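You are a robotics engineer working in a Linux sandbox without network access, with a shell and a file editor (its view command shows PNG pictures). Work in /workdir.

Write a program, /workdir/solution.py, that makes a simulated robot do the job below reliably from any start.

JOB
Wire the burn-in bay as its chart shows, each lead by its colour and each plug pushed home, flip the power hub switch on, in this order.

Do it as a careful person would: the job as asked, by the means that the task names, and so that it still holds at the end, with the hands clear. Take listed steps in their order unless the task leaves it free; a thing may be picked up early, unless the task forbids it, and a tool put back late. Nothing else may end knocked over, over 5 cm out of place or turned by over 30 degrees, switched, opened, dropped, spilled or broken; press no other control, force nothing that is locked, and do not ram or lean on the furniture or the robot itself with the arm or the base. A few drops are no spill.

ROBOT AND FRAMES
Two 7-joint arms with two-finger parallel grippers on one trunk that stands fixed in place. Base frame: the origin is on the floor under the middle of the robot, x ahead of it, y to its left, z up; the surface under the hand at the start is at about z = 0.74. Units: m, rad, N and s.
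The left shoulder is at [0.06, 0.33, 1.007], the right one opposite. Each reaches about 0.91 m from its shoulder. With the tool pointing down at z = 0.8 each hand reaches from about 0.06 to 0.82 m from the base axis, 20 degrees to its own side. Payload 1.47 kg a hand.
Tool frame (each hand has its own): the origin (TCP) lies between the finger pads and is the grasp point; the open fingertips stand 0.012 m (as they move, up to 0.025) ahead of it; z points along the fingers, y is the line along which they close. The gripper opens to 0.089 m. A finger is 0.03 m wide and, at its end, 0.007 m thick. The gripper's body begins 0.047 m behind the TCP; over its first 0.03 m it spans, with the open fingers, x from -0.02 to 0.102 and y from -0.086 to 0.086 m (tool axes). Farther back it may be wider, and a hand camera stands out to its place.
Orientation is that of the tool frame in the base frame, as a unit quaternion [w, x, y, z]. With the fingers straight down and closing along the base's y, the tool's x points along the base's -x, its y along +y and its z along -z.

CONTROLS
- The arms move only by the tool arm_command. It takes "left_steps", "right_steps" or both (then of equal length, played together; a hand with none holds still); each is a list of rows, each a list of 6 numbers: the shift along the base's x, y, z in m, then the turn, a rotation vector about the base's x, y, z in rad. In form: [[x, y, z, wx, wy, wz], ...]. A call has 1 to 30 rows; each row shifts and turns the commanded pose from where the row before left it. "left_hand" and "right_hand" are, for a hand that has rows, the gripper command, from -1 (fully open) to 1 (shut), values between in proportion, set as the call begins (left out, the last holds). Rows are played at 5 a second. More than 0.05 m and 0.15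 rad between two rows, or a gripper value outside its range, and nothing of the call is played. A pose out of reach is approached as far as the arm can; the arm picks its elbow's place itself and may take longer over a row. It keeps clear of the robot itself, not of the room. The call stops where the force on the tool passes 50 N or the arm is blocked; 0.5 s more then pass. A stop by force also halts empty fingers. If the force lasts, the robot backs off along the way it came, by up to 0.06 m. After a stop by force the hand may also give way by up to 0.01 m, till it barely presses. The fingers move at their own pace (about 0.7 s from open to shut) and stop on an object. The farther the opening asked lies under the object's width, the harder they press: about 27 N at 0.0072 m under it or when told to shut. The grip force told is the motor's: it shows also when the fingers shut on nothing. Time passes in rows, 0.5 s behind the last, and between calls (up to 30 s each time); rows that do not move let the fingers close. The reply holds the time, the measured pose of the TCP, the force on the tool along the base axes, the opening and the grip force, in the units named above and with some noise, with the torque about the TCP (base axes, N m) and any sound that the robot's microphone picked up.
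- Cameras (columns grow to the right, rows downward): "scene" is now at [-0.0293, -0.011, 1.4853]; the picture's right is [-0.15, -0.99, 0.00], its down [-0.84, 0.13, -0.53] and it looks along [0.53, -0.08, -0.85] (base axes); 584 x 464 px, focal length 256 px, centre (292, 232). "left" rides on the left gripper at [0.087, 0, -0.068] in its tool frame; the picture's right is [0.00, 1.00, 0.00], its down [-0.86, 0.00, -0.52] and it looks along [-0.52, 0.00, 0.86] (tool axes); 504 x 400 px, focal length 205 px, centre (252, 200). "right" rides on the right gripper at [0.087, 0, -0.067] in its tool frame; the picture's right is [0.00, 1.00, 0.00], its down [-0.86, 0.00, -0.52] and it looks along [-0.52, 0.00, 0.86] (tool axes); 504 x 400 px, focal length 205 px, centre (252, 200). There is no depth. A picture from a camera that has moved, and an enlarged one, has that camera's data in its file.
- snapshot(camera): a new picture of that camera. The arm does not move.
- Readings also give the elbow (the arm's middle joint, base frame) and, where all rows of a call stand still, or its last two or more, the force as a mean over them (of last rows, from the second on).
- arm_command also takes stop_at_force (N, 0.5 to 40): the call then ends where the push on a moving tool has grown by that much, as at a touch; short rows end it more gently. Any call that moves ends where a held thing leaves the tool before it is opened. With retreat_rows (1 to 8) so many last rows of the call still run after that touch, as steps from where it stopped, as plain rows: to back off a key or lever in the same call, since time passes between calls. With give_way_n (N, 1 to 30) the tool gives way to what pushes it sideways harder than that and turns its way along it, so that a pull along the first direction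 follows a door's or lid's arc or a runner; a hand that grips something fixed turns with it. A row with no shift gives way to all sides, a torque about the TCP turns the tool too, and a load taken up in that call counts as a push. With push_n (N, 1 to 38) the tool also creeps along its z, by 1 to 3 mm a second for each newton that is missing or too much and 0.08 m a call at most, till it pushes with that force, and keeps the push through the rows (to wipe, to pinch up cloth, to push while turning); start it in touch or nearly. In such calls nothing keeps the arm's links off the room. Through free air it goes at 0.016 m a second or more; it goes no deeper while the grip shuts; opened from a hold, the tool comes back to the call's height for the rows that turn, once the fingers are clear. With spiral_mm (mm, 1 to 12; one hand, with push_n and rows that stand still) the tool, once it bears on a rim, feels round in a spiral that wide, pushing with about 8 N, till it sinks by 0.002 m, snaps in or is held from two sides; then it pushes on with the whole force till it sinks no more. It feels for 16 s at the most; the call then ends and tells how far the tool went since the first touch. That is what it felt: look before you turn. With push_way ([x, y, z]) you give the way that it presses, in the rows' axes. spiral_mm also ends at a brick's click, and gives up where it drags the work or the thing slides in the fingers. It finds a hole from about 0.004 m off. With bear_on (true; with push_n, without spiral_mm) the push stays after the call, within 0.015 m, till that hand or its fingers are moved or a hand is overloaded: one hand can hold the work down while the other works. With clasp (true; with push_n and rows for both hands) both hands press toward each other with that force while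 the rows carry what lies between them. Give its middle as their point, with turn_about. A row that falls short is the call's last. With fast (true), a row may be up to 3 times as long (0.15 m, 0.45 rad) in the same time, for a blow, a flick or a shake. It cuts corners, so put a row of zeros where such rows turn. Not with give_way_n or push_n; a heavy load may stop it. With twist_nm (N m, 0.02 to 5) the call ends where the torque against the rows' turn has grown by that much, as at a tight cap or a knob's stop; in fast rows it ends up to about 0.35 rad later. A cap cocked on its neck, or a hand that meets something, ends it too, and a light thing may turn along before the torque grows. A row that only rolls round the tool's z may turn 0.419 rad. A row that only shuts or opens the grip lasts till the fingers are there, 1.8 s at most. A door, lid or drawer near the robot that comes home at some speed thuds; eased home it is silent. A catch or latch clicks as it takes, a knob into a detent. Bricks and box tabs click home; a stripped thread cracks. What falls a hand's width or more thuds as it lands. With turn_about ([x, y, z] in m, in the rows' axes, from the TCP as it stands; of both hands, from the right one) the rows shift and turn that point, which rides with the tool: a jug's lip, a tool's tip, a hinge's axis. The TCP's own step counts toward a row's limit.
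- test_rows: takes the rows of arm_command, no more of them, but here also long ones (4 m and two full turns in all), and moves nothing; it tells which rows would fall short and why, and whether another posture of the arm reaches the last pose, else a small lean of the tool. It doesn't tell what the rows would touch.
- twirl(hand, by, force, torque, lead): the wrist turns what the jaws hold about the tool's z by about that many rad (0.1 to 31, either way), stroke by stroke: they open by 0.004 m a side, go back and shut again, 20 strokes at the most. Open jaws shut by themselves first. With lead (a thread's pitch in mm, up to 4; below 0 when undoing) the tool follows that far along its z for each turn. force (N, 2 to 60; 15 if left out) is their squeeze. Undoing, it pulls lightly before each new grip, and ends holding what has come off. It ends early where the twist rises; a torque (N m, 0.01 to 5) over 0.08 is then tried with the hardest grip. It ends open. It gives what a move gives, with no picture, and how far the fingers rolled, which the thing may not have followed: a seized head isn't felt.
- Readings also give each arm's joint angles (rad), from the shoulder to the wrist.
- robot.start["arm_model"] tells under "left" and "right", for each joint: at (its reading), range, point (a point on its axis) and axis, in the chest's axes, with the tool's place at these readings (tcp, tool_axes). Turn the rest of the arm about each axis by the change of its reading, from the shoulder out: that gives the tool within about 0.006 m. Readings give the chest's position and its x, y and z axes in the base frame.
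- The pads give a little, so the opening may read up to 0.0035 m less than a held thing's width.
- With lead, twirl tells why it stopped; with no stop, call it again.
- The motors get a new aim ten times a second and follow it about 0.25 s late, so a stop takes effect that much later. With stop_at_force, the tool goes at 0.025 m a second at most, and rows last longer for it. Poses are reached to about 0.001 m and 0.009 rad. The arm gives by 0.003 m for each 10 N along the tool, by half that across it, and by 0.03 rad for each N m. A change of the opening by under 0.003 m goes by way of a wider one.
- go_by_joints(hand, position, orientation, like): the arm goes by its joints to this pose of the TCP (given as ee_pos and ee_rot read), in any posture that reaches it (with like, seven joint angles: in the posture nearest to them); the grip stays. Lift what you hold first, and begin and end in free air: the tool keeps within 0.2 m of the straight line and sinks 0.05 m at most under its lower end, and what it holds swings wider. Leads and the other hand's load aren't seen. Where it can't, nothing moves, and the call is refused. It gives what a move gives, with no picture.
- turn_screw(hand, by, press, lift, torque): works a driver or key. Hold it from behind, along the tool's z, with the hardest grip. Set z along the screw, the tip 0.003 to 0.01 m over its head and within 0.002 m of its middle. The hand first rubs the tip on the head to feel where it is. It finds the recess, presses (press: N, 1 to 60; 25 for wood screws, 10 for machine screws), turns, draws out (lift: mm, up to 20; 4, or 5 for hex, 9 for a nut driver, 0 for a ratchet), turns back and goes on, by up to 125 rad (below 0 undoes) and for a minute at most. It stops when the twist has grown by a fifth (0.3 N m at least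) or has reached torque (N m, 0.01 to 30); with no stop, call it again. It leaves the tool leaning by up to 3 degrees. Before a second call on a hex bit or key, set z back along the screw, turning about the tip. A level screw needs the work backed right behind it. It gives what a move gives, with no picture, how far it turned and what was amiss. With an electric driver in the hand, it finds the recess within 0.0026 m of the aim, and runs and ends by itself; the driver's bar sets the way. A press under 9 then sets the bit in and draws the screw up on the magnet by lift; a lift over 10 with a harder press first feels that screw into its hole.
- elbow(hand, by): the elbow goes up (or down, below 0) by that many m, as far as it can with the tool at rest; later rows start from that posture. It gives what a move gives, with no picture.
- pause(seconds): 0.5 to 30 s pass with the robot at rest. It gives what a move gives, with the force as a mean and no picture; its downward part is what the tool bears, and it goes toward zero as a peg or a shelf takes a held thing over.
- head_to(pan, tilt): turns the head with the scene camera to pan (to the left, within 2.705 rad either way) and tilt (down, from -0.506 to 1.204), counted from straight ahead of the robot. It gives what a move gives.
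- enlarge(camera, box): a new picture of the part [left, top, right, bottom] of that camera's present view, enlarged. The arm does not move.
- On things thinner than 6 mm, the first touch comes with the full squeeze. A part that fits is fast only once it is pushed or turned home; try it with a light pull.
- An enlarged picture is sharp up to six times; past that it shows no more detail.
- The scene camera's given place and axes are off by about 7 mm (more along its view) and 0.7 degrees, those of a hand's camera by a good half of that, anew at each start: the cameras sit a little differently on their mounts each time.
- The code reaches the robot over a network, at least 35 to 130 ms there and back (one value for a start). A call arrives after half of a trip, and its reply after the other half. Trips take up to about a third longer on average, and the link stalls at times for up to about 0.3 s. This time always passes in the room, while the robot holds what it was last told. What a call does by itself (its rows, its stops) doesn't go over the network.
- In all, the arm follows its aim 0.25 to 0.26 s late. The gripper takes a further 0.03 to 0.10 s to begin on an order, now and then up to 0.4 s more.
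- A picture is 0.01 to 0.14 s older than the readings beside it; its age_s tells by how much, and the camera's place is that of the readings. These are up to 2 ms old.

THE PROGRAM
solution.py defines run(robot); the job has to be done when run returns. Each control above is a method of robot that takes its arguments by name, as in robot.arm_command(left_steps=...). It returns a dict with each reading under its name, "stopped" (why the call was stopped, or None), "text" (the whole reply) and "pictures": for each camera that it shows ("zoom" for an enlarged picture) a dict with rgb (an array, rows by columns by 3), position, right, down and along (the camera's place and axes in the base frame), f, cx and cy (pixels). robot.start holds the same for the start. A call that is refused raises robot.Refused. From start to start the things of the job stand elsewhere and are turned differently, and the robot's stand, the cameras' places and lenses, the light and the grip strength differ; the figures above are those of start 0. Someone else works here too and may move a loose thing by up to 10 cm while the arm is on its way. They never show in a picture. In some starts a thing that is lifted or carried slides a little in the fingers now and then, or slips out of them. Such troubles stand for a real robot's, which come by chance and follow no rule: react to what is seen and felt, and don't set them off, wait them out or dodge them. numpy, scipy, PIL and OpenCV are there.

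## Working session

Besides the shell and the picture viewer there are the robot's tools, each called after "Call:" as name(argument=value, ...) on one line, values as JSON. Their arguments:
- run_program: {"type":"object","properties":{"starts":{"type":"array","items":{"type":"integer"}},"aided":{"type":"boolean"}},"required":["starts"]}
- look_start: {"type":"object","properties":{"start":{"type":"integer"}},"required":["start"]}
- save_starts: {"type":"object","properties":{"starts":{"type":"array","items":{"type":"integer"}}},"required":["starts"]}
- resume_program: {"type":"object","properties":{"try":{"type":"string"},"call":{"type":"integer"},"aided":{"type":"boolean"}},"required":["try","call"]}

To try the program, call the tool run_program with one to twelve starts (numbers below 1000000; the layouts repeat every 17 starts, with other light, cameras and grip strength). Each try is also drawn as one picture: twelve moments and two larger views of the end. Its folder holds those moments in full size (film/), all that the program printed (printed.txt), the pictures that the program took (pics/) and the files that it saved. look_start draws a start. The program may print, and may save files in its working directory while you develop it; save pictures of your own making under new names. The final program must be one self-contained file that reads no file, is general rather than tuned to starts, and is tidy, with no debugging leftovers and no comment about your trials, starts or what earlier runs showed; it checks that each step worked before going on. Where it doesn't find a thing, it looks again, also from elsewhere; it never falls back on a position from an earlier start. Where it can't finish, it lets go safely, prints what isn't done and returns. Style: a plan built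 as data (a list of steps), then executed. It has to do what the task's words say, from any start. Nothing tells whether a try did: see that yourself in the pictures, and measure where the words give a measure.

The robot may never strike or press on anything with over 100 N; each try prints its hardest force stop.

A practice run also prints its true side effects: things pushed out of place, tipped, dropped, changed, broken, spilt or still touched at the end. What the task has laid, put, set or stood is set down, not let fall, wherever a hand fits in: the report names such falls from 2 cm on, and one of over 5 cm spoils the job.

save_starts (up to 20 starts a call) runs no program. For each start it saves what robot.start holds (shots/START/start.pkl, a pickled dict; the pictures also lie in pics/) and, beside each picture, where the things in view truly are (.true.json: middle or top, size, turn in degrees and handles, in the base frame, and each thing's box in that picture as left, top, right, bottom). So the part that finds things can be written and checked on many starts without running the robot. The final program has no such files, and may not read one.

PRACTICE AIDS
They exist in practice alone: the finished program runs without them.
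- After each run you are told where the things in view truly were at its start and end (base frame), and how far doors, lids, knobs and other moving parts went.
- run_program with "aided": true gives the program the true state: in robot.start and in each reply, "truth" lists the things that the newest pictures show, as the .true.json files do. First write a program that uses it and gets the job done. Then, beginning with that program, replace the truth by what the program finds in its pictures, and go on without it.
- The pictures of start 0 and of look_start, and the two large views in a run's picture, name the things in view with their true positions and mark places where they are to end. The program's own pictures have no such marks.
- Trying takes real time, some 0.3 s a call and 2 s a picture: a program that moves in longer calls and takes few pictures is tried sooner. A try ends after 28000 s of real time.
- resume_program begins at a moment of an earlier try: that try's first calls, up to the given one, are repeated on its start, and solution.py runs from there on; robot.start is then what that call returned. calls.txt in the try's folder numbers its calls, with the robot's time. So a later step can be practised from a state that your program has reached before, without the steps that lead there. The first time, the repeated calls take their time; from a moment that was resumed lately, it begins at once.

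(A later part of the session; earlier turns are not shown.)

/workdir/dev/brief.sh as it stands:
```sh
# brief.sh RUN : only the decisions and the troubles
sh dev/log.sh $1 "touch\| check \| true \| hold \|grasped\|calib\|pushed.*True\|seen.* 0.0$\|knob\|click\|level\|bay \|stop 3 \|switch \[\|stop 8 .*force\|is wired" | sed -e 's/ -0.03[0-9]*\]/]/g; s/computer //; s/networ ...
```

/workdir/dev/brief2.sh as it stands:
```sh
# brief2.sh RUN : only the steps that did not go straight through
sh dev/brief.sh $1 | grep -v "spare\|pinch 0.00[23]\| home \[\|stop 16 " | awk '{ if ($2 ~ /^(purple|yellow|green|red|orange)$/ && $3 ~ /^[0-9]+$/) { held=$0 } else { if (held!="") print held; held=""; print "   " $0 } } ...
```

```bash
cd /workdir; cp -r dev/src dev/src_027; for s in 63 58 53 66 55 57; do echo "== $s"; sh dev/brief2.sh 027_start$s | grep -v travel; done | cut -c1-120; grep -h "ELBOW\|leant\|STOPPED\|thud\|pop" runs/027_*/trace.txt | cut -c1-150; grep -h travel runs/027_*/trace.txt | awk '{print $5}' | sort -n | uniq -c | head
```

```text
== 63
156 green 4 [-0.059 -0.042] 110.0 white NET right 0
   156 tow 0.19 False [-0.013 -0.22] 81.6 right [-0.26 -0.19] 81.6428
175 green 2 [-0.098 -0.08] 45.0 white NET right 0
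   181 stop 5 r3 force
   182 stop 5 r4 force
   182 green lead: the fingers came down on something
186 green 2 [-0.127 -0.068] 60.0 white NET right 0
   193 stop 5 r3 force
   194 stop 5 r5 force
   194 green lead: the fingers came down on something
198 green 2 [-0.097 -0.079] 45.0 white NET right 1
   198 tow 0.118 True [-0.191 -0.155] 33.1 right [-0.2 -0.16] 10.6023
217 green 3 [-0.084 -0.122] 30.0 white NET right 0
243 green 1 [-0.079 -0.052] 30.0 switch 3 right 0
295 red 1 [-0.308 0.168] -104.9 hub A right 0
321 orange 2 [-0.273 0.129] 125.0 white 12 V right 0
   324 seen [0.321 -0.051 0.746] 125.2135 [0.023 0.026 0. ] 0.103
   324 tow 0.126 False [-0.192 0.028] -50.1 right [-0.26 -0.16] -50.1864
   334 stop 5.0 r11 force
   339 TEXT heard: pop
342 orange 3 [-0.274 0.062] 110.0 white 12 V right 0
   345 orange lead: the hand cannot get at the plug
348 orange 3 [-0.286 0.064] 105.0 white 12 V right 1
   348 tow 0.074 True [-0.269 -0.013] 95.9 right [-0.22 -0.01] 95.9671
   361 stop 4 r2 force
368 orange 5 [-0.232 0.067] 95.0 white 12 V right 0
394 orange 5 [-0.263 0.05] 125.0 hub C right 0
430 green 3 [-0.016 0.083] 80.0 switch 3 right 0
   430 tow 0.206 False [-0.118 -0.05] -19.7 right [-0.28 -0.07] -19.7514
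449 green 1 [-0.414 0.046] 108.9 switch 3 right 0
   449 tow 0.226 False [-0.312 -0.144] -14.2 right [-0.16 -0.19] -14.2851
   462 stop 4 r2 force
469 green 3 [-0.469 -0.011] 133.6 switch 3 right 0
   469 tow 0.218 False [-0.309 -0.159] -18.5 right [-0.16 0.08] -18.5823
   482 stop 4 r2 force
489 green 2 [-0.352 0.039] 175.0 switch 3 left 0
   500 stop 4 r1 force
507 green 2 [-0.352 0.037] -179.9 switch 3 left 1
   507 tow 0.054 True [-0.294 0.035] -0.4 right [-0.22 0.08] -0.4389
526 green 1 [-0.276 0.083] 175.0 switch 3 right 0
541 green 1 [-0.277 0.085] 170.0 switch 3 right 1
   541 tow 0.054 True [-0.219 0.078] -2.7 right [-0.22 0.02] -2.7992
560 green 2 [-0.278 0.023] 175.0 switch 3 left 0
   563 green lead: no plug lies where one seemed to
566 green 2 [-0.278 0.023] 175.0 switch 3 left 3
   566 tow 0.054 True [-0.22 0.018] -2.5 right [-0.18 0.05] -2.5737
600 green 3 [-0.236 0.058] 170.0 switch 3 right 1
   600 tow 0.054 True [-0.178 0.05] -3.2 right [-0.22 0.05] -3.2768
619 green 2 [-0.277 0.058] 170.0 switch 3 left 0
   622 green lead: no plug lies where one seemed to
625 green 2 [-0.277 0.058] 170.0 switch 3 left 3
   625 tow 0.054 True [-0.219 0.051] -2.7 right [-0.18 0.08] -2.7992
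644 green 3 [-0.24 0.087] 170.0 switch 3 right 0
   647 green lead: no plug lies where one seemed to
650 green 3 [-0.24 0.087] 170.0 switch 3 right 3
   650 tow 0.054 True [-0.182 0.078] -6.1 right [-0.22 0.11] -6.1416
669 green 1 [-0.277 0.121] 160.0 switch 3 right 0
692 green 1 [-0.279 0.119] 160.0 switch 3 right 0
   708 pushed [-14.424 -0.659 0.572] False
   712 pushed [-14.885 -2.359 11.433] False
   716 green lead: the plug did not snap in
724 green 1 [-0.273 0.116] 150.0 switch 3 right 1
   724 tow 0.054 True [-0.222 0.088] -25.1 right [-0.22 0.14] -25.1864
   736 stop 4 r2 force
743 green 1 [-0.275 0.168] 130.0 switch 3 right 0
== 58
104 yellow 2 [-0.175 0.232] -105.0 black NET left 0
   107 yellow lead: the hand cannot get at the plug
110 yellow 2 [-0.197 0.232] -95.0 black NET left 0
   116 stop 5 r3 force
   117 stop 5 r3 force
   117 yellow lead: the fingers came down on something
121 yellow 2 [-0.175 0.232] -105.0 black NET left 1
   121 tow 0.054 True [-0.159 0.289] -107.4 left [-0.12 0.29] -107.4803
166 yellow 3 [-0.194 0.234] -95.0 switch 1 left 1
   166 tow 0.15 False [-0.182 0.387] -107.9 left [-0.16 0.41] -107.9848
211 green 2 [-0.043 0.007] 54.9 white NET right 0
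   211 tow 0.07 True [-0.055 -0.076] 55.6 right [-0.14 -0.04] 55.6096
230 green 3 [-0.096 0.025] 59.9 white NET right 0
   230 tow 0.054 True [-0.086 -0.027] 32.5 right [-0.14 0.05] 32.5193
   242 stop 4 r2 force
249 green 1 [-0.088 0.088] 44.9 white NET right 0
   266 pushed [-22.384 4.079 6.48 ] False
   271 pushed [-24.679 2.984 3.334] False
   275 green lead: the plug did not snap in
   276 stop 4 r11 force
283 green 3 [-0.084 0.085] 34.9 white NET right 1
   283 tow 0.11 True [-0.179 0.025] 28.2 right [-0.18 0.08] 28.2224
302 green 2 [-0.037 0.072] 9.9 white NET right 0
380 red 1 [-0.288 0.144] -95.0 hub A right 0
406 orange 4 [-0.204 -0.015] 54.9 white 12 V right 0
   409 seen [0.34 -0.194 0.746] 55.1676 [0.023 0.029 0. ] 0.034
   409 tow 0.054 False [-0.237 -0.062] 55.862 right [-0.26 -0.13] 55.862
429 orange 4 [-0.199 -0.076] 39.9 white 12 V right 0
456 orange 3 [-0.226 0.003] 54.9 hub C right 0
   459 seen [0.32 -0.176 0.746] 50.9344 [0.023 0.029 0. ] 0.02
   459 tow 0.054 False [-0.256 -0.046] 69.2 right [-0.26 -0.1] 69.2271
479 orange 3 [-0.258 -0.042] 104.9 hub C right 1
   479 tow 0.054 True [-0.245 -0.099] 98.6 right [-0.26 -0.04] 98.6998
498 orange 3 [-0.269 0.019] 104.9 hub C right 0
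== 53
153 green 2 [-0.064 0.002] 65.1 white NET right 0
179 green 1 [-0.126 -0.045] 55.1 switch 3 right 0
231 red 1 [-0.252 0.158] -119.8 hub A right 0
   231 tow 0.054 True [-0.223 0.208] 58.2 right [-0.18 0.2] 58.2192
251 red 2 [-0.208 0.149] -119.8 hub A right 0
   254 red lead: the hand cannot get at the plug
257 red 2 [-0.208 0.149] -119.8 hub A right 1
   257 tow 0.054 True [-0.179 0.199] 59.1 right [-0.14 0.17] 59.1751
276 red 4 [-0.154 0.113] -104.8 hub A right 0
   292 pushed [0.939 0.29 2.122] False
   295 again [3.839 0.69 2.622] True
305 orange 3 [-0.249 0.053] 105.1 white 12 V right 0
   308 seen [0.296 -0.177 0.746] 104.2073 [0.023 0.026 0. ] 0.078
   308 tow 0.13 False [-0.21 -0.076] -72.9 right [-0.26 -0.19] -72.9609
328 orange 3 [-0.267 -0.054] 90.1 white 12 V right 0
   328 tow 0.09 True [-0.263 -0.148] -80.3 right [-0.26 -0.16] -102.8216
347 orange 2 [-0.23 -0.071] 70.1 white 12 V right 0
   363 ELBOW arm_command [0.179 -0.348 1.28 ] [0.51 -0.401 0.798]
   364 ELBOW arm_command [0.185 -0.348 1.274] [0.52 -0.401 0.799]
   365 ELBOW arm_command [0.195 -0.35 1.271] [0.527 -0.401 0.8 ]
   366 ELBOW arm_command [0.195 -0.35 1.271] [0.527 -0.401 0.8 ]
   367 ELBOW arm_command [0.185 -0.348 1.278] [0.524 -0.402 0.798]
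   368 ELBOW arm_command [0.185 -0.348 1.278] [0.524 -0.401 0.798]
   369 ELBOW arm_command [0.187 -0.349 1.276] [0.524 -0.401 0.798]
   370 ELBOW arm_command [0.187 -0.349 1.277] [0.525 -0.402 0.798]
   371 ELBOW arm_command [0.187 -0.348 1.275] [0.523 -0.401 0.799]
375 orange 5 [-0.283 -0.042] 110.1 hub C right 0
   375 tow 0.054 True [-0.263 -0.097] -72.7 right [-0.26 -0.1] -117.7356
394 orange 4 [-0.252 -0.04] 100.1 hub C right 0
== 66
49 purple 3 [-0.078 0.271] -119.9 dock USB left 0
   49 tow 0.21 False [-0.045 0.411] 50.8 left [-0.22 0.41] 50.8024
   61 stop 4 r2 force
172 green 4 [-0.057 -0.055] 120.0 white NET right 0
   172 tow 0.218 False [-0.03 -0.249] 77.084 right [-0.28 -0.07] 77.084
   181 stop 5.0 r15 the arm was blocked (forearm on something outside); the co
   181 TEXT the right forearm leant on something, up to 81 N
   181 ELBOW arm_command [0.093 -0.368 1.296] [0.401 -0.346 0.793]
   182 TEXT the right forearm leant on something, up to 24 N
   186 stop 4.0 r3 the arm was blocked (forearm on something outside); the com
   186 TEXT the right forearm leant on something, up to 64 N
   186 ELBOW arm_command [0.095 -0.368 1.303] [0.399 -0.344 0.791]
   187 TEXT the right forearm leant on something, up to 26 N
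   189 stop 4.0 r3 the arm was blocked (forearm on something outside); the com
   189 TEXT the right forearm leant on something, up to 17 N
   189 ELBOW arm_command [0.095 -0.369 1.301] [0.4 -0.346 0.79 ]
   190 TEXT the right forearm leant on something, up to 9 N
   192 stop 4.0 r2 the arm was blocked (forearm on something outside); the com
   192 TEXT the right forearm leant on something, up to 16 N
   192 ELBOW arm_command [0.1 -0.369 1.299] [0.4 -0.346 0.789]
   193 TEXT the right forearm leant on something, up to 9 N
   195 STOPPED arm_command r2 the arm was blocked (forearm on something outside)
   195 TEXT the right forearm leant on something, up to 74 N
   195 ELBOW arm_command [0.1 -0.369 1.3 ] [0.4 -0.346 0.787]
   196 TEXT the right forearm leant on something, up to 24 N
197 green 5 [-0.043 -0.043] 55.0 white NET right 0
   197 tow 0.186 False [-0.125 -0.14] 53.7 right [-0.24 -0.16] 53.7954
216 green 3 [-0.091 -0.049] 60.0 white NET right 0
   222 stop 5 r4 force
   222 green lead: the fingers came down on something
226 green 3 [-0.117 -0.044] 65.0 white NET right 0
   232 stop 5 r3 force
   233 stop 5 r5 force
   233 green lead: the fingers came down on something
237 green 3 [-0.091 -0.05] 60.0 white NET right 1
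   237 tow 0.138 True [-0.197 -0.139] 30.9 right [-0.22 -0.16] 8.4306
256 green 2 [-0.087 -0.118] 45.0 white NET right 0
360 orange 3 [-0.25 0.117] 100.0 white 12 V right 0
386 orange 2 [-0.278 0.058] 115.0 hub C right 0
== 55
49 purple 4 [-0.079 0.233] -115.0 dock USB left 0
   49 tow 0.186 False [-0.032 0.386] -5.7 left [-0.24 0.38] -5.7267
172 green 2 [-0.085 0.099] 99.9 white NET right 0
198 green 2 [-0.151 0.01] 69.9 switch 3 right 0
250 red 1 [-0.304 0.101] -100.0 hub A right 0
277 orange 4 [-0.1 -0.025] 79.9 white 12 V right 0
   280 seen [0.443 -0.204 0.746] 81.7377 [0.023 0.026 0. ] 0.071
   280 tow 0.094 False [-0.111 -0.123] 89.0 right [-0.2 -0.19] 89.0249
300 orange 5 [-0.174 -0.095] 74.9 white 12 V right 0
   306 stop 5 r5 force
   307 stop 5 r3 force
   307 orange lead: the fingers came down on something
311 orange 5 [-0.176 -0.066] 64.9 white 12 V right 0
   314 orange lead: the hand cannot get at the plug
317 orange 5 [-0.175 -0.096] 79.9 white 12 V right 1
   317 tow 0.054 True [-0.185 -0.154] 78.9 right [-0.14 -0.16] 78.9984
337 orange 3 [-0.129 -0.101] 79.9 white 12 V right 0
363 orange 5 [-0.174 -0.054] 74.9 hub C right 1
   363 tow 0.054 True [-0.191 -0.11] 69.701 right [-0.24 -0.1] 69.701
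383 orange 5 [-0.236 -0.039] 94.9 hub C right 0
== 57
156 green 3 [-0.062 0.002] 89.8 white NET right 0
182 green 5 [-0.104 -0.048] 84.8 switch 3 right 0
234 red 2 [-0.31 0.235] -110.1 hub A right 0
   234 tow 0.054 True [-0.289 0.289] 67.4 right [-0.26 0.26] 89.9662
280 orange 3 [-0.242 0.111] 89.8 white 12 V right 0
306 orange 7 [-0.187 0.097] 104.8 hub C right 0
[363 830s] ELBOW arm_command [ 0.179 -0.348  1.28 ] [ 0.51  -0.401  0.798]
[364 833s] ELBOW arm_command [ 0.185 -0.348  1.274] [ 0.52  -0.401  0.799]
[365 838s] ELBOW arm_command [ 0.195 -0.35   1.271] [ 0.527 -0.401  0.8  ]
[366 839s] ELBOW arm_command [ 0.195 -0.35   1.271] [ 0.527 -0.401  0.8  ]
[367 839s] ELBOW arm_command [ 0.185 -0.348  1.278] [ 0.524 -0.402  0.798]
[368 841s] ELBOW arm_command [ 0.185 -0.348  1.278] [ 0.524 -0.401  0.798]
[369 844s] ELBOW arm_command [ 0.187 -0.349  1.276] [ 0.524 -0.401  0.798]
[370 846s] ELBOW arm_command [ 0.187 -0.349  1.277] [ 0.525 -0.402  0.798]
[371 846s] ELBOW arm_command [ 0.187 -0.348  1.275] [ 0.523 -0.401  0.799]
[339 761s] TEXT heard: pop
[181 428s] TEXT the right forearm leant on something, up to 81 N
[181 428s] ELBOW arm_command [ 0.093 -0.368  1.296] [ 0.401 -0.346  0.793]
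[182 431s] TEXT the right forearm leant on something, up to 24 N
[186 436s] TEXT the right forearm leant on something, up to 64 N
[186 436s] ELBOW arm_command [ 0.095 -0.368  1.303] [ 0.399 -0.344  0.791]
[187 436s] TEXT the right forearm leant on something, up to 26 N
[189 437s] TEXT the right forearm leant on something, up to 17 N
[189 437s] ELBOW arm_command [ 0.095 -0.369  1.301] [ 0.4   -0.346  0.79 ]
[190 438s] TEXT the right forearm leant on something, up to 9 N
[192 440s] TEXT the right forearm leant on something, up to 16 N
[192 440s] ELBOW arm_command [ 0.1   -0.369  1.299] [ 0.4   -0.346  0.789]
[193 440s] TEXT the right forearm leant on something, up to 9 N
[195 441s] STOPPED arm_command stopped in row 2 (right hand): the arm was blocked (forearm on something outside); the commanded pose is now the measur
[195 441s] TEXT the right forearm leant on something, up to 74 N
[195 441s] ELBOW arm_command [ 0.1   -0.369  1.3  ] [ 0.4   -0.346  0.787]
[196 443s] TEXT the right forearm leant on something, up to 24 N
      1 -0.2977
      1 -0.2975
      1 -0.2973
      1 -0.2968
      1 -0.296
      1 -0.2958
      3 -0.2957
      2 -0.2956
      2 -0.2954
      1 -0.2952
```

```bash
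cd /workdir && wc -l dev/src/*.py && cat dev/src/a_base.py
```

```text
  417 dev/src/a_base.py
  190 dev/src/b_bay.py
  272 dev/src/c_see.py
  707 dev/src/d_job.py
 1586 total
"""Wires the burn-in bay as its chart shows and then switches the power hub on.

The head camera finds the bay, reads the chart and surveys the leads. The hand cameras are
calibrated on the bay's own row of sockets; they measure each plug on the bench, in the
fingers and in its socket. A plug is held from above, with the hand camera over its tip.
"""
from collections import Counter, namedtuple
from functools import lru_cache
from itertools import combinations, product

import cv2
import numpy as np
from scipy import ndimage
from scipy.optimize import least_squares
from scipy.spatial.transform import Rotation

# --------------------------------------------------------------------------- the equipment

# The bay's frame starts at the hub's middle socket: x into the devices, y to the left, z up.
Socket = namedtuple("Socket", "name kind along")
SOCKETS = [
    Socket("drive dock USB", "usb", 0.392),
    Socket("black computer USB", "usb", 0.331),
    Socket("black computer NET", "net", 0.294),
    Socket("black computer 12 V", "power", 0.257),
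    Socket("network switch 1", "net", 0.202),
    Socket("network switch 2", "net", 0.166),
    Socket("network switch 3", "net", 0.130),
    Socket("network switch 4", "net", 0.094),
    Socket("power hub A", "power", 0.038),
    Socket("power hub B", "power", 0.0),
    Socket("power hub C", "power", -0.038),
    Socket("white computer USB", "usb", -0.097),
    Socket("white computer NET", "net", -0.134),
    Socket("white computer 12 V", "power", -0.171),
]
SOCKET_HALF_SIZE = {"usb": (0.0072, 0.0035), "net": (0.0072, 0.0053), "power": (0.0038, 0.0038)}
SOCKET_HEIGHT = 0.038
BENCH_GUESS = 0.74
BLUE_BOX = {"along": 0.148, "width": 0.146}
CHART_PANEL_WIDTH = 0.152
# Boxes, as their extents in x, y and z: the row of devices, and the two that stand taller.
DEVICES = [((0.0, 0.105), (-0.194, 0.42), (-0.026, 0.024)), ((0.0, 0.105), (-0.059, 0.059), (0.0, 0.027)),
           ((0.0, 0.105), (0.235, 0.349), (0.0, 0.029))]
BOARD = ((-0.010, 0.125), (-0.205, 0.432), (-0.038, -0.025))
KNOB = ((0.042, 0.062), (-0.016, 0.016), (0.030, 0.046))
SIDE_WALL = ((-1.0, 1.0), (-1.0, -0.315), (-1.0, 1.0))
KNOB_OFF, KNOB_TRAVEL, KNOB_THICKNESS = np.array([0.052, 0.008, 0.039]), 0.016, 0.007
BENCH_X, BENCH_Y = (-0.345, 0.02), (-0.30, 0.445)  # the part of the bench before the devices

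# A plug's frame starts at its shoulder, where the tip leaves the body: x along the tip, z up.
Shape = namedtuple("Shape", "width height tip tip_width tip_height round")
SHAPES = {
    "usb": Shape(0.016, 0.009, 0.009, 0.012, 0.0045, False),
    "net": Shape(0.015, 0.012, 0.013, 0.0117, 0.008, False),
    "power": Shape(0.012, 0.012, 0.010, 0.0055, 0.0055, True),
}
BODY, BOOT, CABLE = 0.028, 0.010, 0.004
LEAD_SLACK = 0.23  # a cable is about this much longer than its sockets are apart
GRIP_BACK = 0.0185  # from a plug's shoulder to the middle of the fingers

# Hues of the leads in degrees, in the order of the chart's list.
HUES = {"purple": 272, "yellow": 47, "green": 132, "red": 2, "orange": 25}
BLUE_HUE = 216
DIM_CHROMA = 50  # in shade this deep, a lead's hue may pass for its neighbour's
GLOW_REACH = 0.015  # how far a lead's colour tints the bench
PLUG_SCORE = 0.8
TRACE_STEP = 0.004

MAX_GAP = 0.089
FINGER_WIDTH, FINGER_THICKNESS, FINGER_REACH = 0.030, 0.007, 0.025
# A finger's outline, from its tip up: height over the TCP, reach outward from its pad, half width.
FINGER_OUTLINE = np.array([(-FINGER_REACH, FINGER_THICKNESS, 0.015), (-0.0165, 0.0135, 0.015),
                           (0.015, 0.0135, 0.015), (0.021, 0.017, 0.015), (0.0305, 0.033, 0.008),
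                           (0.0425, 0.052, 0.008)])
PARK = {"left": (0.40, 0.36, 1.05), "right": (0.45, -0.33, 1.10)}
# The right elbow's y, on account of the side wall: well clear, time to swing it in, too near.
ELBOW_CLEAR, ELBOW_LIMIT, ELBOW_NEAR = -0.295, -0.325, -0.36
# Postures to try: the joint that is set, and the upper arm's lean and roll (joints 1 and 2).
POSTURES = ([(2, -0.3 * roll, roll) for roll in (0.0, 0.4, -0.4, 0.8, -0.8, 1.2, -1.2, 1.6, 2.0)]
            + [(1, lean, 1.5) for lean in (-0.9, -1.1)])
FLIP = np.diag([1.0, -1.0, -1.0])


class Trouble(Exception):
    """A step could not be done."""


# -------------------------------------------------------------------------------- geometry

def turn(yaw=0.0, pitch=0.0, roll=0.0):
    return Rotation.from_euler("ZYX", [yaw, pitch, roll]).as_matrix()


def angles_of(matrix):
    return Rotation.from_matrix(matrix).as_euler("ZYX")


def spin(vector):
    return cv2.Rodrigues(np.asarray(vector, float))[0]


def wrap(angle):
    return (angle + np.pi) % (2 * np.pi) - np.pi


def heading(yaw):
    return np.array([np.cos(yaw), np.sin(yaw), 0.0])


def facing(place, way):
    """A level frame at a place, with its x along some way."""
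    return Frame(place, turn(np.arctan2(way[1], way[0])))


def ramp(values, low, high):
    return np.clip((values - low) / (high - low), 0.0, 1.0)


def floats(values):
    return [float(v) for v in values]


class Frame:
    """A place and a set of axes."""

    def __init__(self, origin, axes):
        self.origin, self.axes = np.array(origin, float), np.array(axes, float)

    def out(self, points):
        return np.asarray(points, float) @ self.axes.T + self.origin

    def into(self, points):
        return (np.asarray(points, float) - self.origin) @ self.axes

    def __matmul__(self, other):
        return Frame(self.out(other.origin), self.axes @ other.axes)

    def inverse(self):
        return Frame(-self.origin @ self.axes, self.axes.T)

    @property
    def yaw(self):
        return np.arctan2(self.axes[1, 0], self.axes[0, 0])


class Picture:
    """A picture with its camera's pose; the mount error (shift, turn) corrects that pose."""

    def __init__(self, data, camera, error=np.zeros(6)):
        self.data, self.camera, self.rgb = data, camera, np.asarray(data["rgb"])
        self.f, self.centre = data["f"], np.array([data["cx"], data["cy"]]) - 0.5
        given = Frame(data["position"], np.array([data["right"], data["down"], data["along"]]).T)
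        self.frame = given @ Frame(error[:3], spin(error[3:]))
        self.size = np.array(self.rgb.shape[1::-1])

    def corrected(self, error):
        return Picture(self.data, self.camera, error)

    def project(self, points):
        local = self.frame.into(points)
        return local[..., :2] / np.maximum(local[..., 2:], 1e-3) * self.f + self.centre

    def on_level(self, pixels, height):
        """Where the rays through these pixels meet a level plane."""
        flat = (np.asarray(pixels, float) - self.centre) / self.f
        rays = np.concatenate([flat, np.ones_like(flat[..., :1])], -1) @ self.frame.axes.T
        return self.frame.origin + rays * (height - self.frame.origin[2]) / rays[..., 2:]

    def shows(self, points, margin=2):
        pixels = self.project(points)
        return np.all((pixels > margin) & (pixels < self.size - margin), -1)

    def sample(self, points, image=None):
        """The image's values at a grid of points in space."""
        pixels = np.clip(self.project(points), -1e4, 1e4).astype(np.float32)
        image = self.rgb if image is None else image
        return cv2.remap(image, pixels[..., 0], pixels[..., 1], cv2.INTER_LINEAR)

    def blank(self, image, corners):
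        """Clears the part of an image that shows a box."""
        ends = np.array(list(combinations(corners, 2)))
        points = np.linspace(ends[:, 0], ends[:, 1], 30).reshape(-1, 3)
        points = points[self.frame.into(points)[:, 2] > 0.01]
        if len(points) > 2:
            cv2.fillConvexPoly(image, cv2.convexHull(np.round(self.project(points)).astype(np.int32)), 0.0)


# ---------------------------------------------------------------------------------- motion

def rows_between(start, end, step):
    """The rows that lead straight from one aim (place, angles) to another."""
    shift, change = np.subtract(end[0], start[0]), np.subtract(end[1], start[1])
    count = 1 + int(max(np.linalg.norm(shift) / step, np.linalg.norm(change) / 0.12))
    axes = [turn(*angles) for angles in np.linspace(start[1], end[1], count + 1)]
    return [floats(np.r_[shift / count, cv2.Rodrigues(b @ a.T)[0].ravel()]) for a, b in zip(axes, axes[1:])]


class Arm:
    """One arm. Its aim is a place and (yaw, pitch, roll); all zero is down, camera ahead."""

    def __init__(self, rig, side):
        self.rig, self.side = rig, side
        self.sign = 1 if side == "right" else -1
        self.model = rig.robot.start["arm_model"][side]
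        self.chest = np.array(rig.reply["chest position"])
        self.shoulder = self.chest + self.model["point"][0]
        self.limits = np.array(self.model["range"]).T
        self.parked = False
        self.angles = np.zeros(3)
        self.take_measured_aim()

    def read(self, name):
        return self.rig.reply[f"{self.side}_{name}"]

    @property
    def gap(self):
        return self.read("finger_gap")

    @property
    def hand(self):
        """The measured TCP, with axes turned so that z points up the fingers."""
        axes = Rotation.from_quat(np.roll(self.read("ee_rot"), -1)).as_matrix() @ FLIP
        return Frame(self.read("ee_pos"), axes)

    def take_measured_aim(self):
        angles = angles_of(self.hand.axes)
        angles[0] = self.angles[0] + wrap(angles[0] - self.angles[0])
        self.place, self.angles = self.hand.origin, angles

    def bearing(self, place):
        return np.arctan2(place[1] - self.shoulder[1], place[0] - self.shoulder[0])

    def forward(self, joints):
        """The TCP's frame, the elbow's place and the Jacobian at these joint angles."""
        link, points, axes = Frame(self.chest, np.eye(3)), [], []
        for point, axis, rest, joint in zip(self.model["point"], self.model["axis"],
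                                            self.model["at"], joints):
            points.append(link.out(point))
            axes.append(link.axes @ axis)
            turned = spin(np.array(axis) * (joint - rest))
            link = link @ Frame(point - turned @ point, turned)
        tool = link @ Frame(self.model["tcp"], np.array(self.model["tool_axes"]).T)
        return tool, points[3], np.c_[np.cross(axes, tool.origin - points), axes].T

    def posture(self, place, angles, fixed, lean, roll):
        """Joint angles for an aim, with one joint of the upper arm fixed; None if out of reach."""
        axes, bearing = turn(*angles) @ FLIP, self.bearing(place)
        seed = [self.sign * bearing - roll, lean, roll, 2.0, 0, 0.8, self.sign * (bearing - angles[0])]
        weights = np.array([1, 1, 1, 0.3, 0.3, 0.3, 0.01])

        def misfit(joints):
            tool = self.forward(joints)[0]
            return weights * np.r_[tool.origin - place, cv2.Rodrigues(tool.axes @ axes.T)[0].ravel(),
                                   joints[fixed] - seed[fixed]]

        low, high = self.limits[0] + 0.04, self.limits[1] - 0.04
        fit = least_squares(misfit, np.clip(seed, low + 0.01, high - 0.01),
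                            lambda joints: weights[:, None] * np.r_[self.forward(joints)[2], np.eye(7)[[fixed]]],
                            bounds=(low, high), max_nfev=40)
        return fit.x if np.linalg.norm(fit.fun) < 0.001 else None

    def elbow_room(self, joints, route):
        """The elbow's least y along a route of aims, if the joints turn as little as they can.

        Less is counted beyond a joint's limit and near a singularity, where the elbow may swing.
        """
        least = self.forward(joints)[1][1]
        for start, end in zip(route, route[1:]):
            for row in rows_between(start, end, 0.008):
                _, elbow, jacobian = self.forward(joints)
                joints = joints + np.linalg.pinv(jacobian, 0.003) @ row
                beyond = max(0.0, *(self.limits[0] - joints), *(joints - self.limits[1]))
                cramped = max(0.0, 0.1 - np.linalg.norm(jacobian, -2))
                least = min(least, elbow[1] - 0.2 * beyond - 3 * cramped)
        return least

    def best_posture(self, route, sway):
        """The posture at a route's start that keeps the elbow off the wall, and the room left.

        On the way into it, the tool may be at most so far from that start.
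        """
        now, best = np.array(self.read("joint angles")), (None, -1.0)
        for posture in POSTURES:
            joints = self.posture(*route[0], *posture)
            way = [] if joints is None else [self.forward(between) for between in np.linspace(now, joints, 9)]
            if way and all(np.linalg.norm(tool.origin - route[0][0]) < sway for tool, _, _ in way):
                ys = [elbow[1] for _, elbow, _ in way]
                room = (min(ELBOW_CLEAR, self.elbow_room(joints, route))
                        - 3 * max(0.0, min(ELBOW_LIMIT - 0.01, ys[0]) - min(ys)))
                if room > best[1] + 0.003:
                    best = joints, room
                if room >= ELBOW_CLEAR:
                    break
        return best

    def go_by_joints(self, place, angles, joints):
        quaternion = np.roll(Rotation.from_matrix(turn(*angles) @ FLIP).as_quat(), 1)
        try:
            reply = self.rig.call("go_by_joints", hand=self.side, position=floats(place),
                                  orientation=floats(quaternion), like=floats(joints))
        except self.rig.robot.Refused:
            return False
        self.place, self.angles, self.parked = np.array(place), np.array(angles), False
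        if reply["stopped"]:
            self.take_measured_aim()
        return not reply["stopped"]

    def travel(self, place, angles, onward=()):
        """Goes through free air, into a posture for going on to some places. False if it cannot."""
        angles = [self.bearing(place) + self.wrist(place, angles[0]), angles[1], angles[2]]
        joints, room = self.best_posture([(stop, angles) for stop in (place, *onward)], np.inf)
        trace("travel", self.side, room, joints) if room < ELBOW_CLEAR or joints[1] < -0.85 else None
        if joints is None or (onward and room < ELBOW_NEAR):
            return False
        return self.go_by_joints(place, angles, joints)

    def spare_wall(self, route):
        """In free air: changes the posture if the elbow would drift to the wall along a route."""
        route = [(self.place, self.angles), *route]
        room = self.elbow_room(self.read("joint angles"), route)
        if room < ELBOW_LIMIT:
            joints, better = self.best_posture(route, 0.025)
            trace("spare", room, better)
            if better > room + 0.005:
                self.go_by_joints(self.place, self.angles, joints)

    def wrist(self, place, yaw):
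        """About how far the last joint is turned with the hand upright at this place."""
        return wrap(yaw - self.bearing(place))

    def reaches(self, place, yaw):
        """Whether the upright hand can work at this place, with room to spare in the wrist."""
        distance, wrist = np.linalg.norm((place - self.shoulder)[:2]), self.wrist(place, yaw)
        walled_in = self.side == "right" and distance < 0.35 and wrist > 2.2
        return 0.22 < distance < 0.69 and abs(wrist) < 2.85 and not walled_in

    def move(self, place=None, angles=None, gap=None, step=0.03, rest=0, **options):
        """Moves in a straight line, then rests for some rows. False if the move was stopped."""
        place = self.place if place is None else np.array(place, float)
        angles = self.angles if angles is None else np.array(angles, float)
        rows = rows_between((self.place, self.angles), (place, angles), step) + [[0.0] * 6] * rest
        if gap is not None:
            options[f"{self.side}_hand"] = float(1 - 2 * gap / MAX_GAP)
        start, self.parked = self.angles, False
        for first in range(0, len(rows), 30):
            options[f"{self.side}_steps"] = rows[first:first + 30]
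            reply = self.rig.call("arm_command", **options)
            if reply["stopped"] or "push_n" in options:
                self.angles = (start + angles) / 2
                self.take_measured_aim()
                return not reply["stopped"]
        self.place, self.angles = place, angles
        return True

    def follow(self, route, onward, **options):
        """Moves from aim to aim, sparing the wall from there on and for the aims to come after."""
        for index, aim in enumerate(route):
            if not self.move(*aim, **options):
                return False
            self.spare_wall((route + onward)[index + 1:index + 3])
        return True

    def shift(self, by, **options):
        return self.move(self.place + by, **options)

    def rise(self, height, **options):
        return self.place[2] >= height or self.move([self.place[0], self.place[1], height], **options)

    def park(self):
        if not self.parked:
            self.parked = self.travel(PARK[self.side], np.zeros(3))


class Rig:
    """The robot's arms and cameras, with its latest reply."""

    def __init__(self, robot):
        self.robot, self.reply, self.sounds = robot, robot.start, []
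        self.arms = {side: Arm(self, side) for side in ("left", "right")}
        self.views = {name: Picture(data, name) for name, data in robot.start["pictures"].items()}
        self.errors = {name: np.zeros(6) for name in self.views}
        self.mounts = {side: arm.hand.inverse() @ self.views[side].frame
                       for side, arm in self.arms.items()}

    def call(self, control, **arguments):
        reply = getattr(self.robot, control)(**arguments)
        if "left_ee_pos" in reply:
            self.reply = reply
            self.sounds += [line for line in reply["text"].splitlines() if line.startswith("heard")]
        return reply

    def snapshot(self, camera):
        self.views[camera] = Picture(self.call("snapshot", camera=camera)["pictures"][camera], camera)
        return self.views[camera].corrected(self.errors[camera])

    def close_up(self, camera, points):
        """An enlarged picture of the part of the view that holds these points."""
        view = self.views[camera].corrected(self.errors[camera])
        if camera in self.arms:
            view.frame = self.lens(camera, self.arms[camera].hand)
        pixels = view.project(points).reshape(-1, 2)
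        low, high = np.clip([pixels.min(0), pixels.max(0)], 0, view.size)
        half = view.size / 2 * np.clip(max((high - low) / view.size), 1 / 6, 1)
        if half[0] > 0.45 * view.size[0]:
            return self.snapshot(camera)
        middle = np.clip((low + high) / 2, half, view.size - half)
        box = [int(round(v)) for v in np.r_[middle - half, middle + half]]
        data = self.call("enlarge", camera=camera, box=box)["pictures"]["zoom"]
        return Picture(data, camera, self.errors[camera])

    def lens(self, side, hand):
        """The frame of a hand's camera when the hand is at this frame."""
        error = self.errors[side]
        return hand @ self.mounts[side] @ Frame(error[:3], spin(error[3:]))
```

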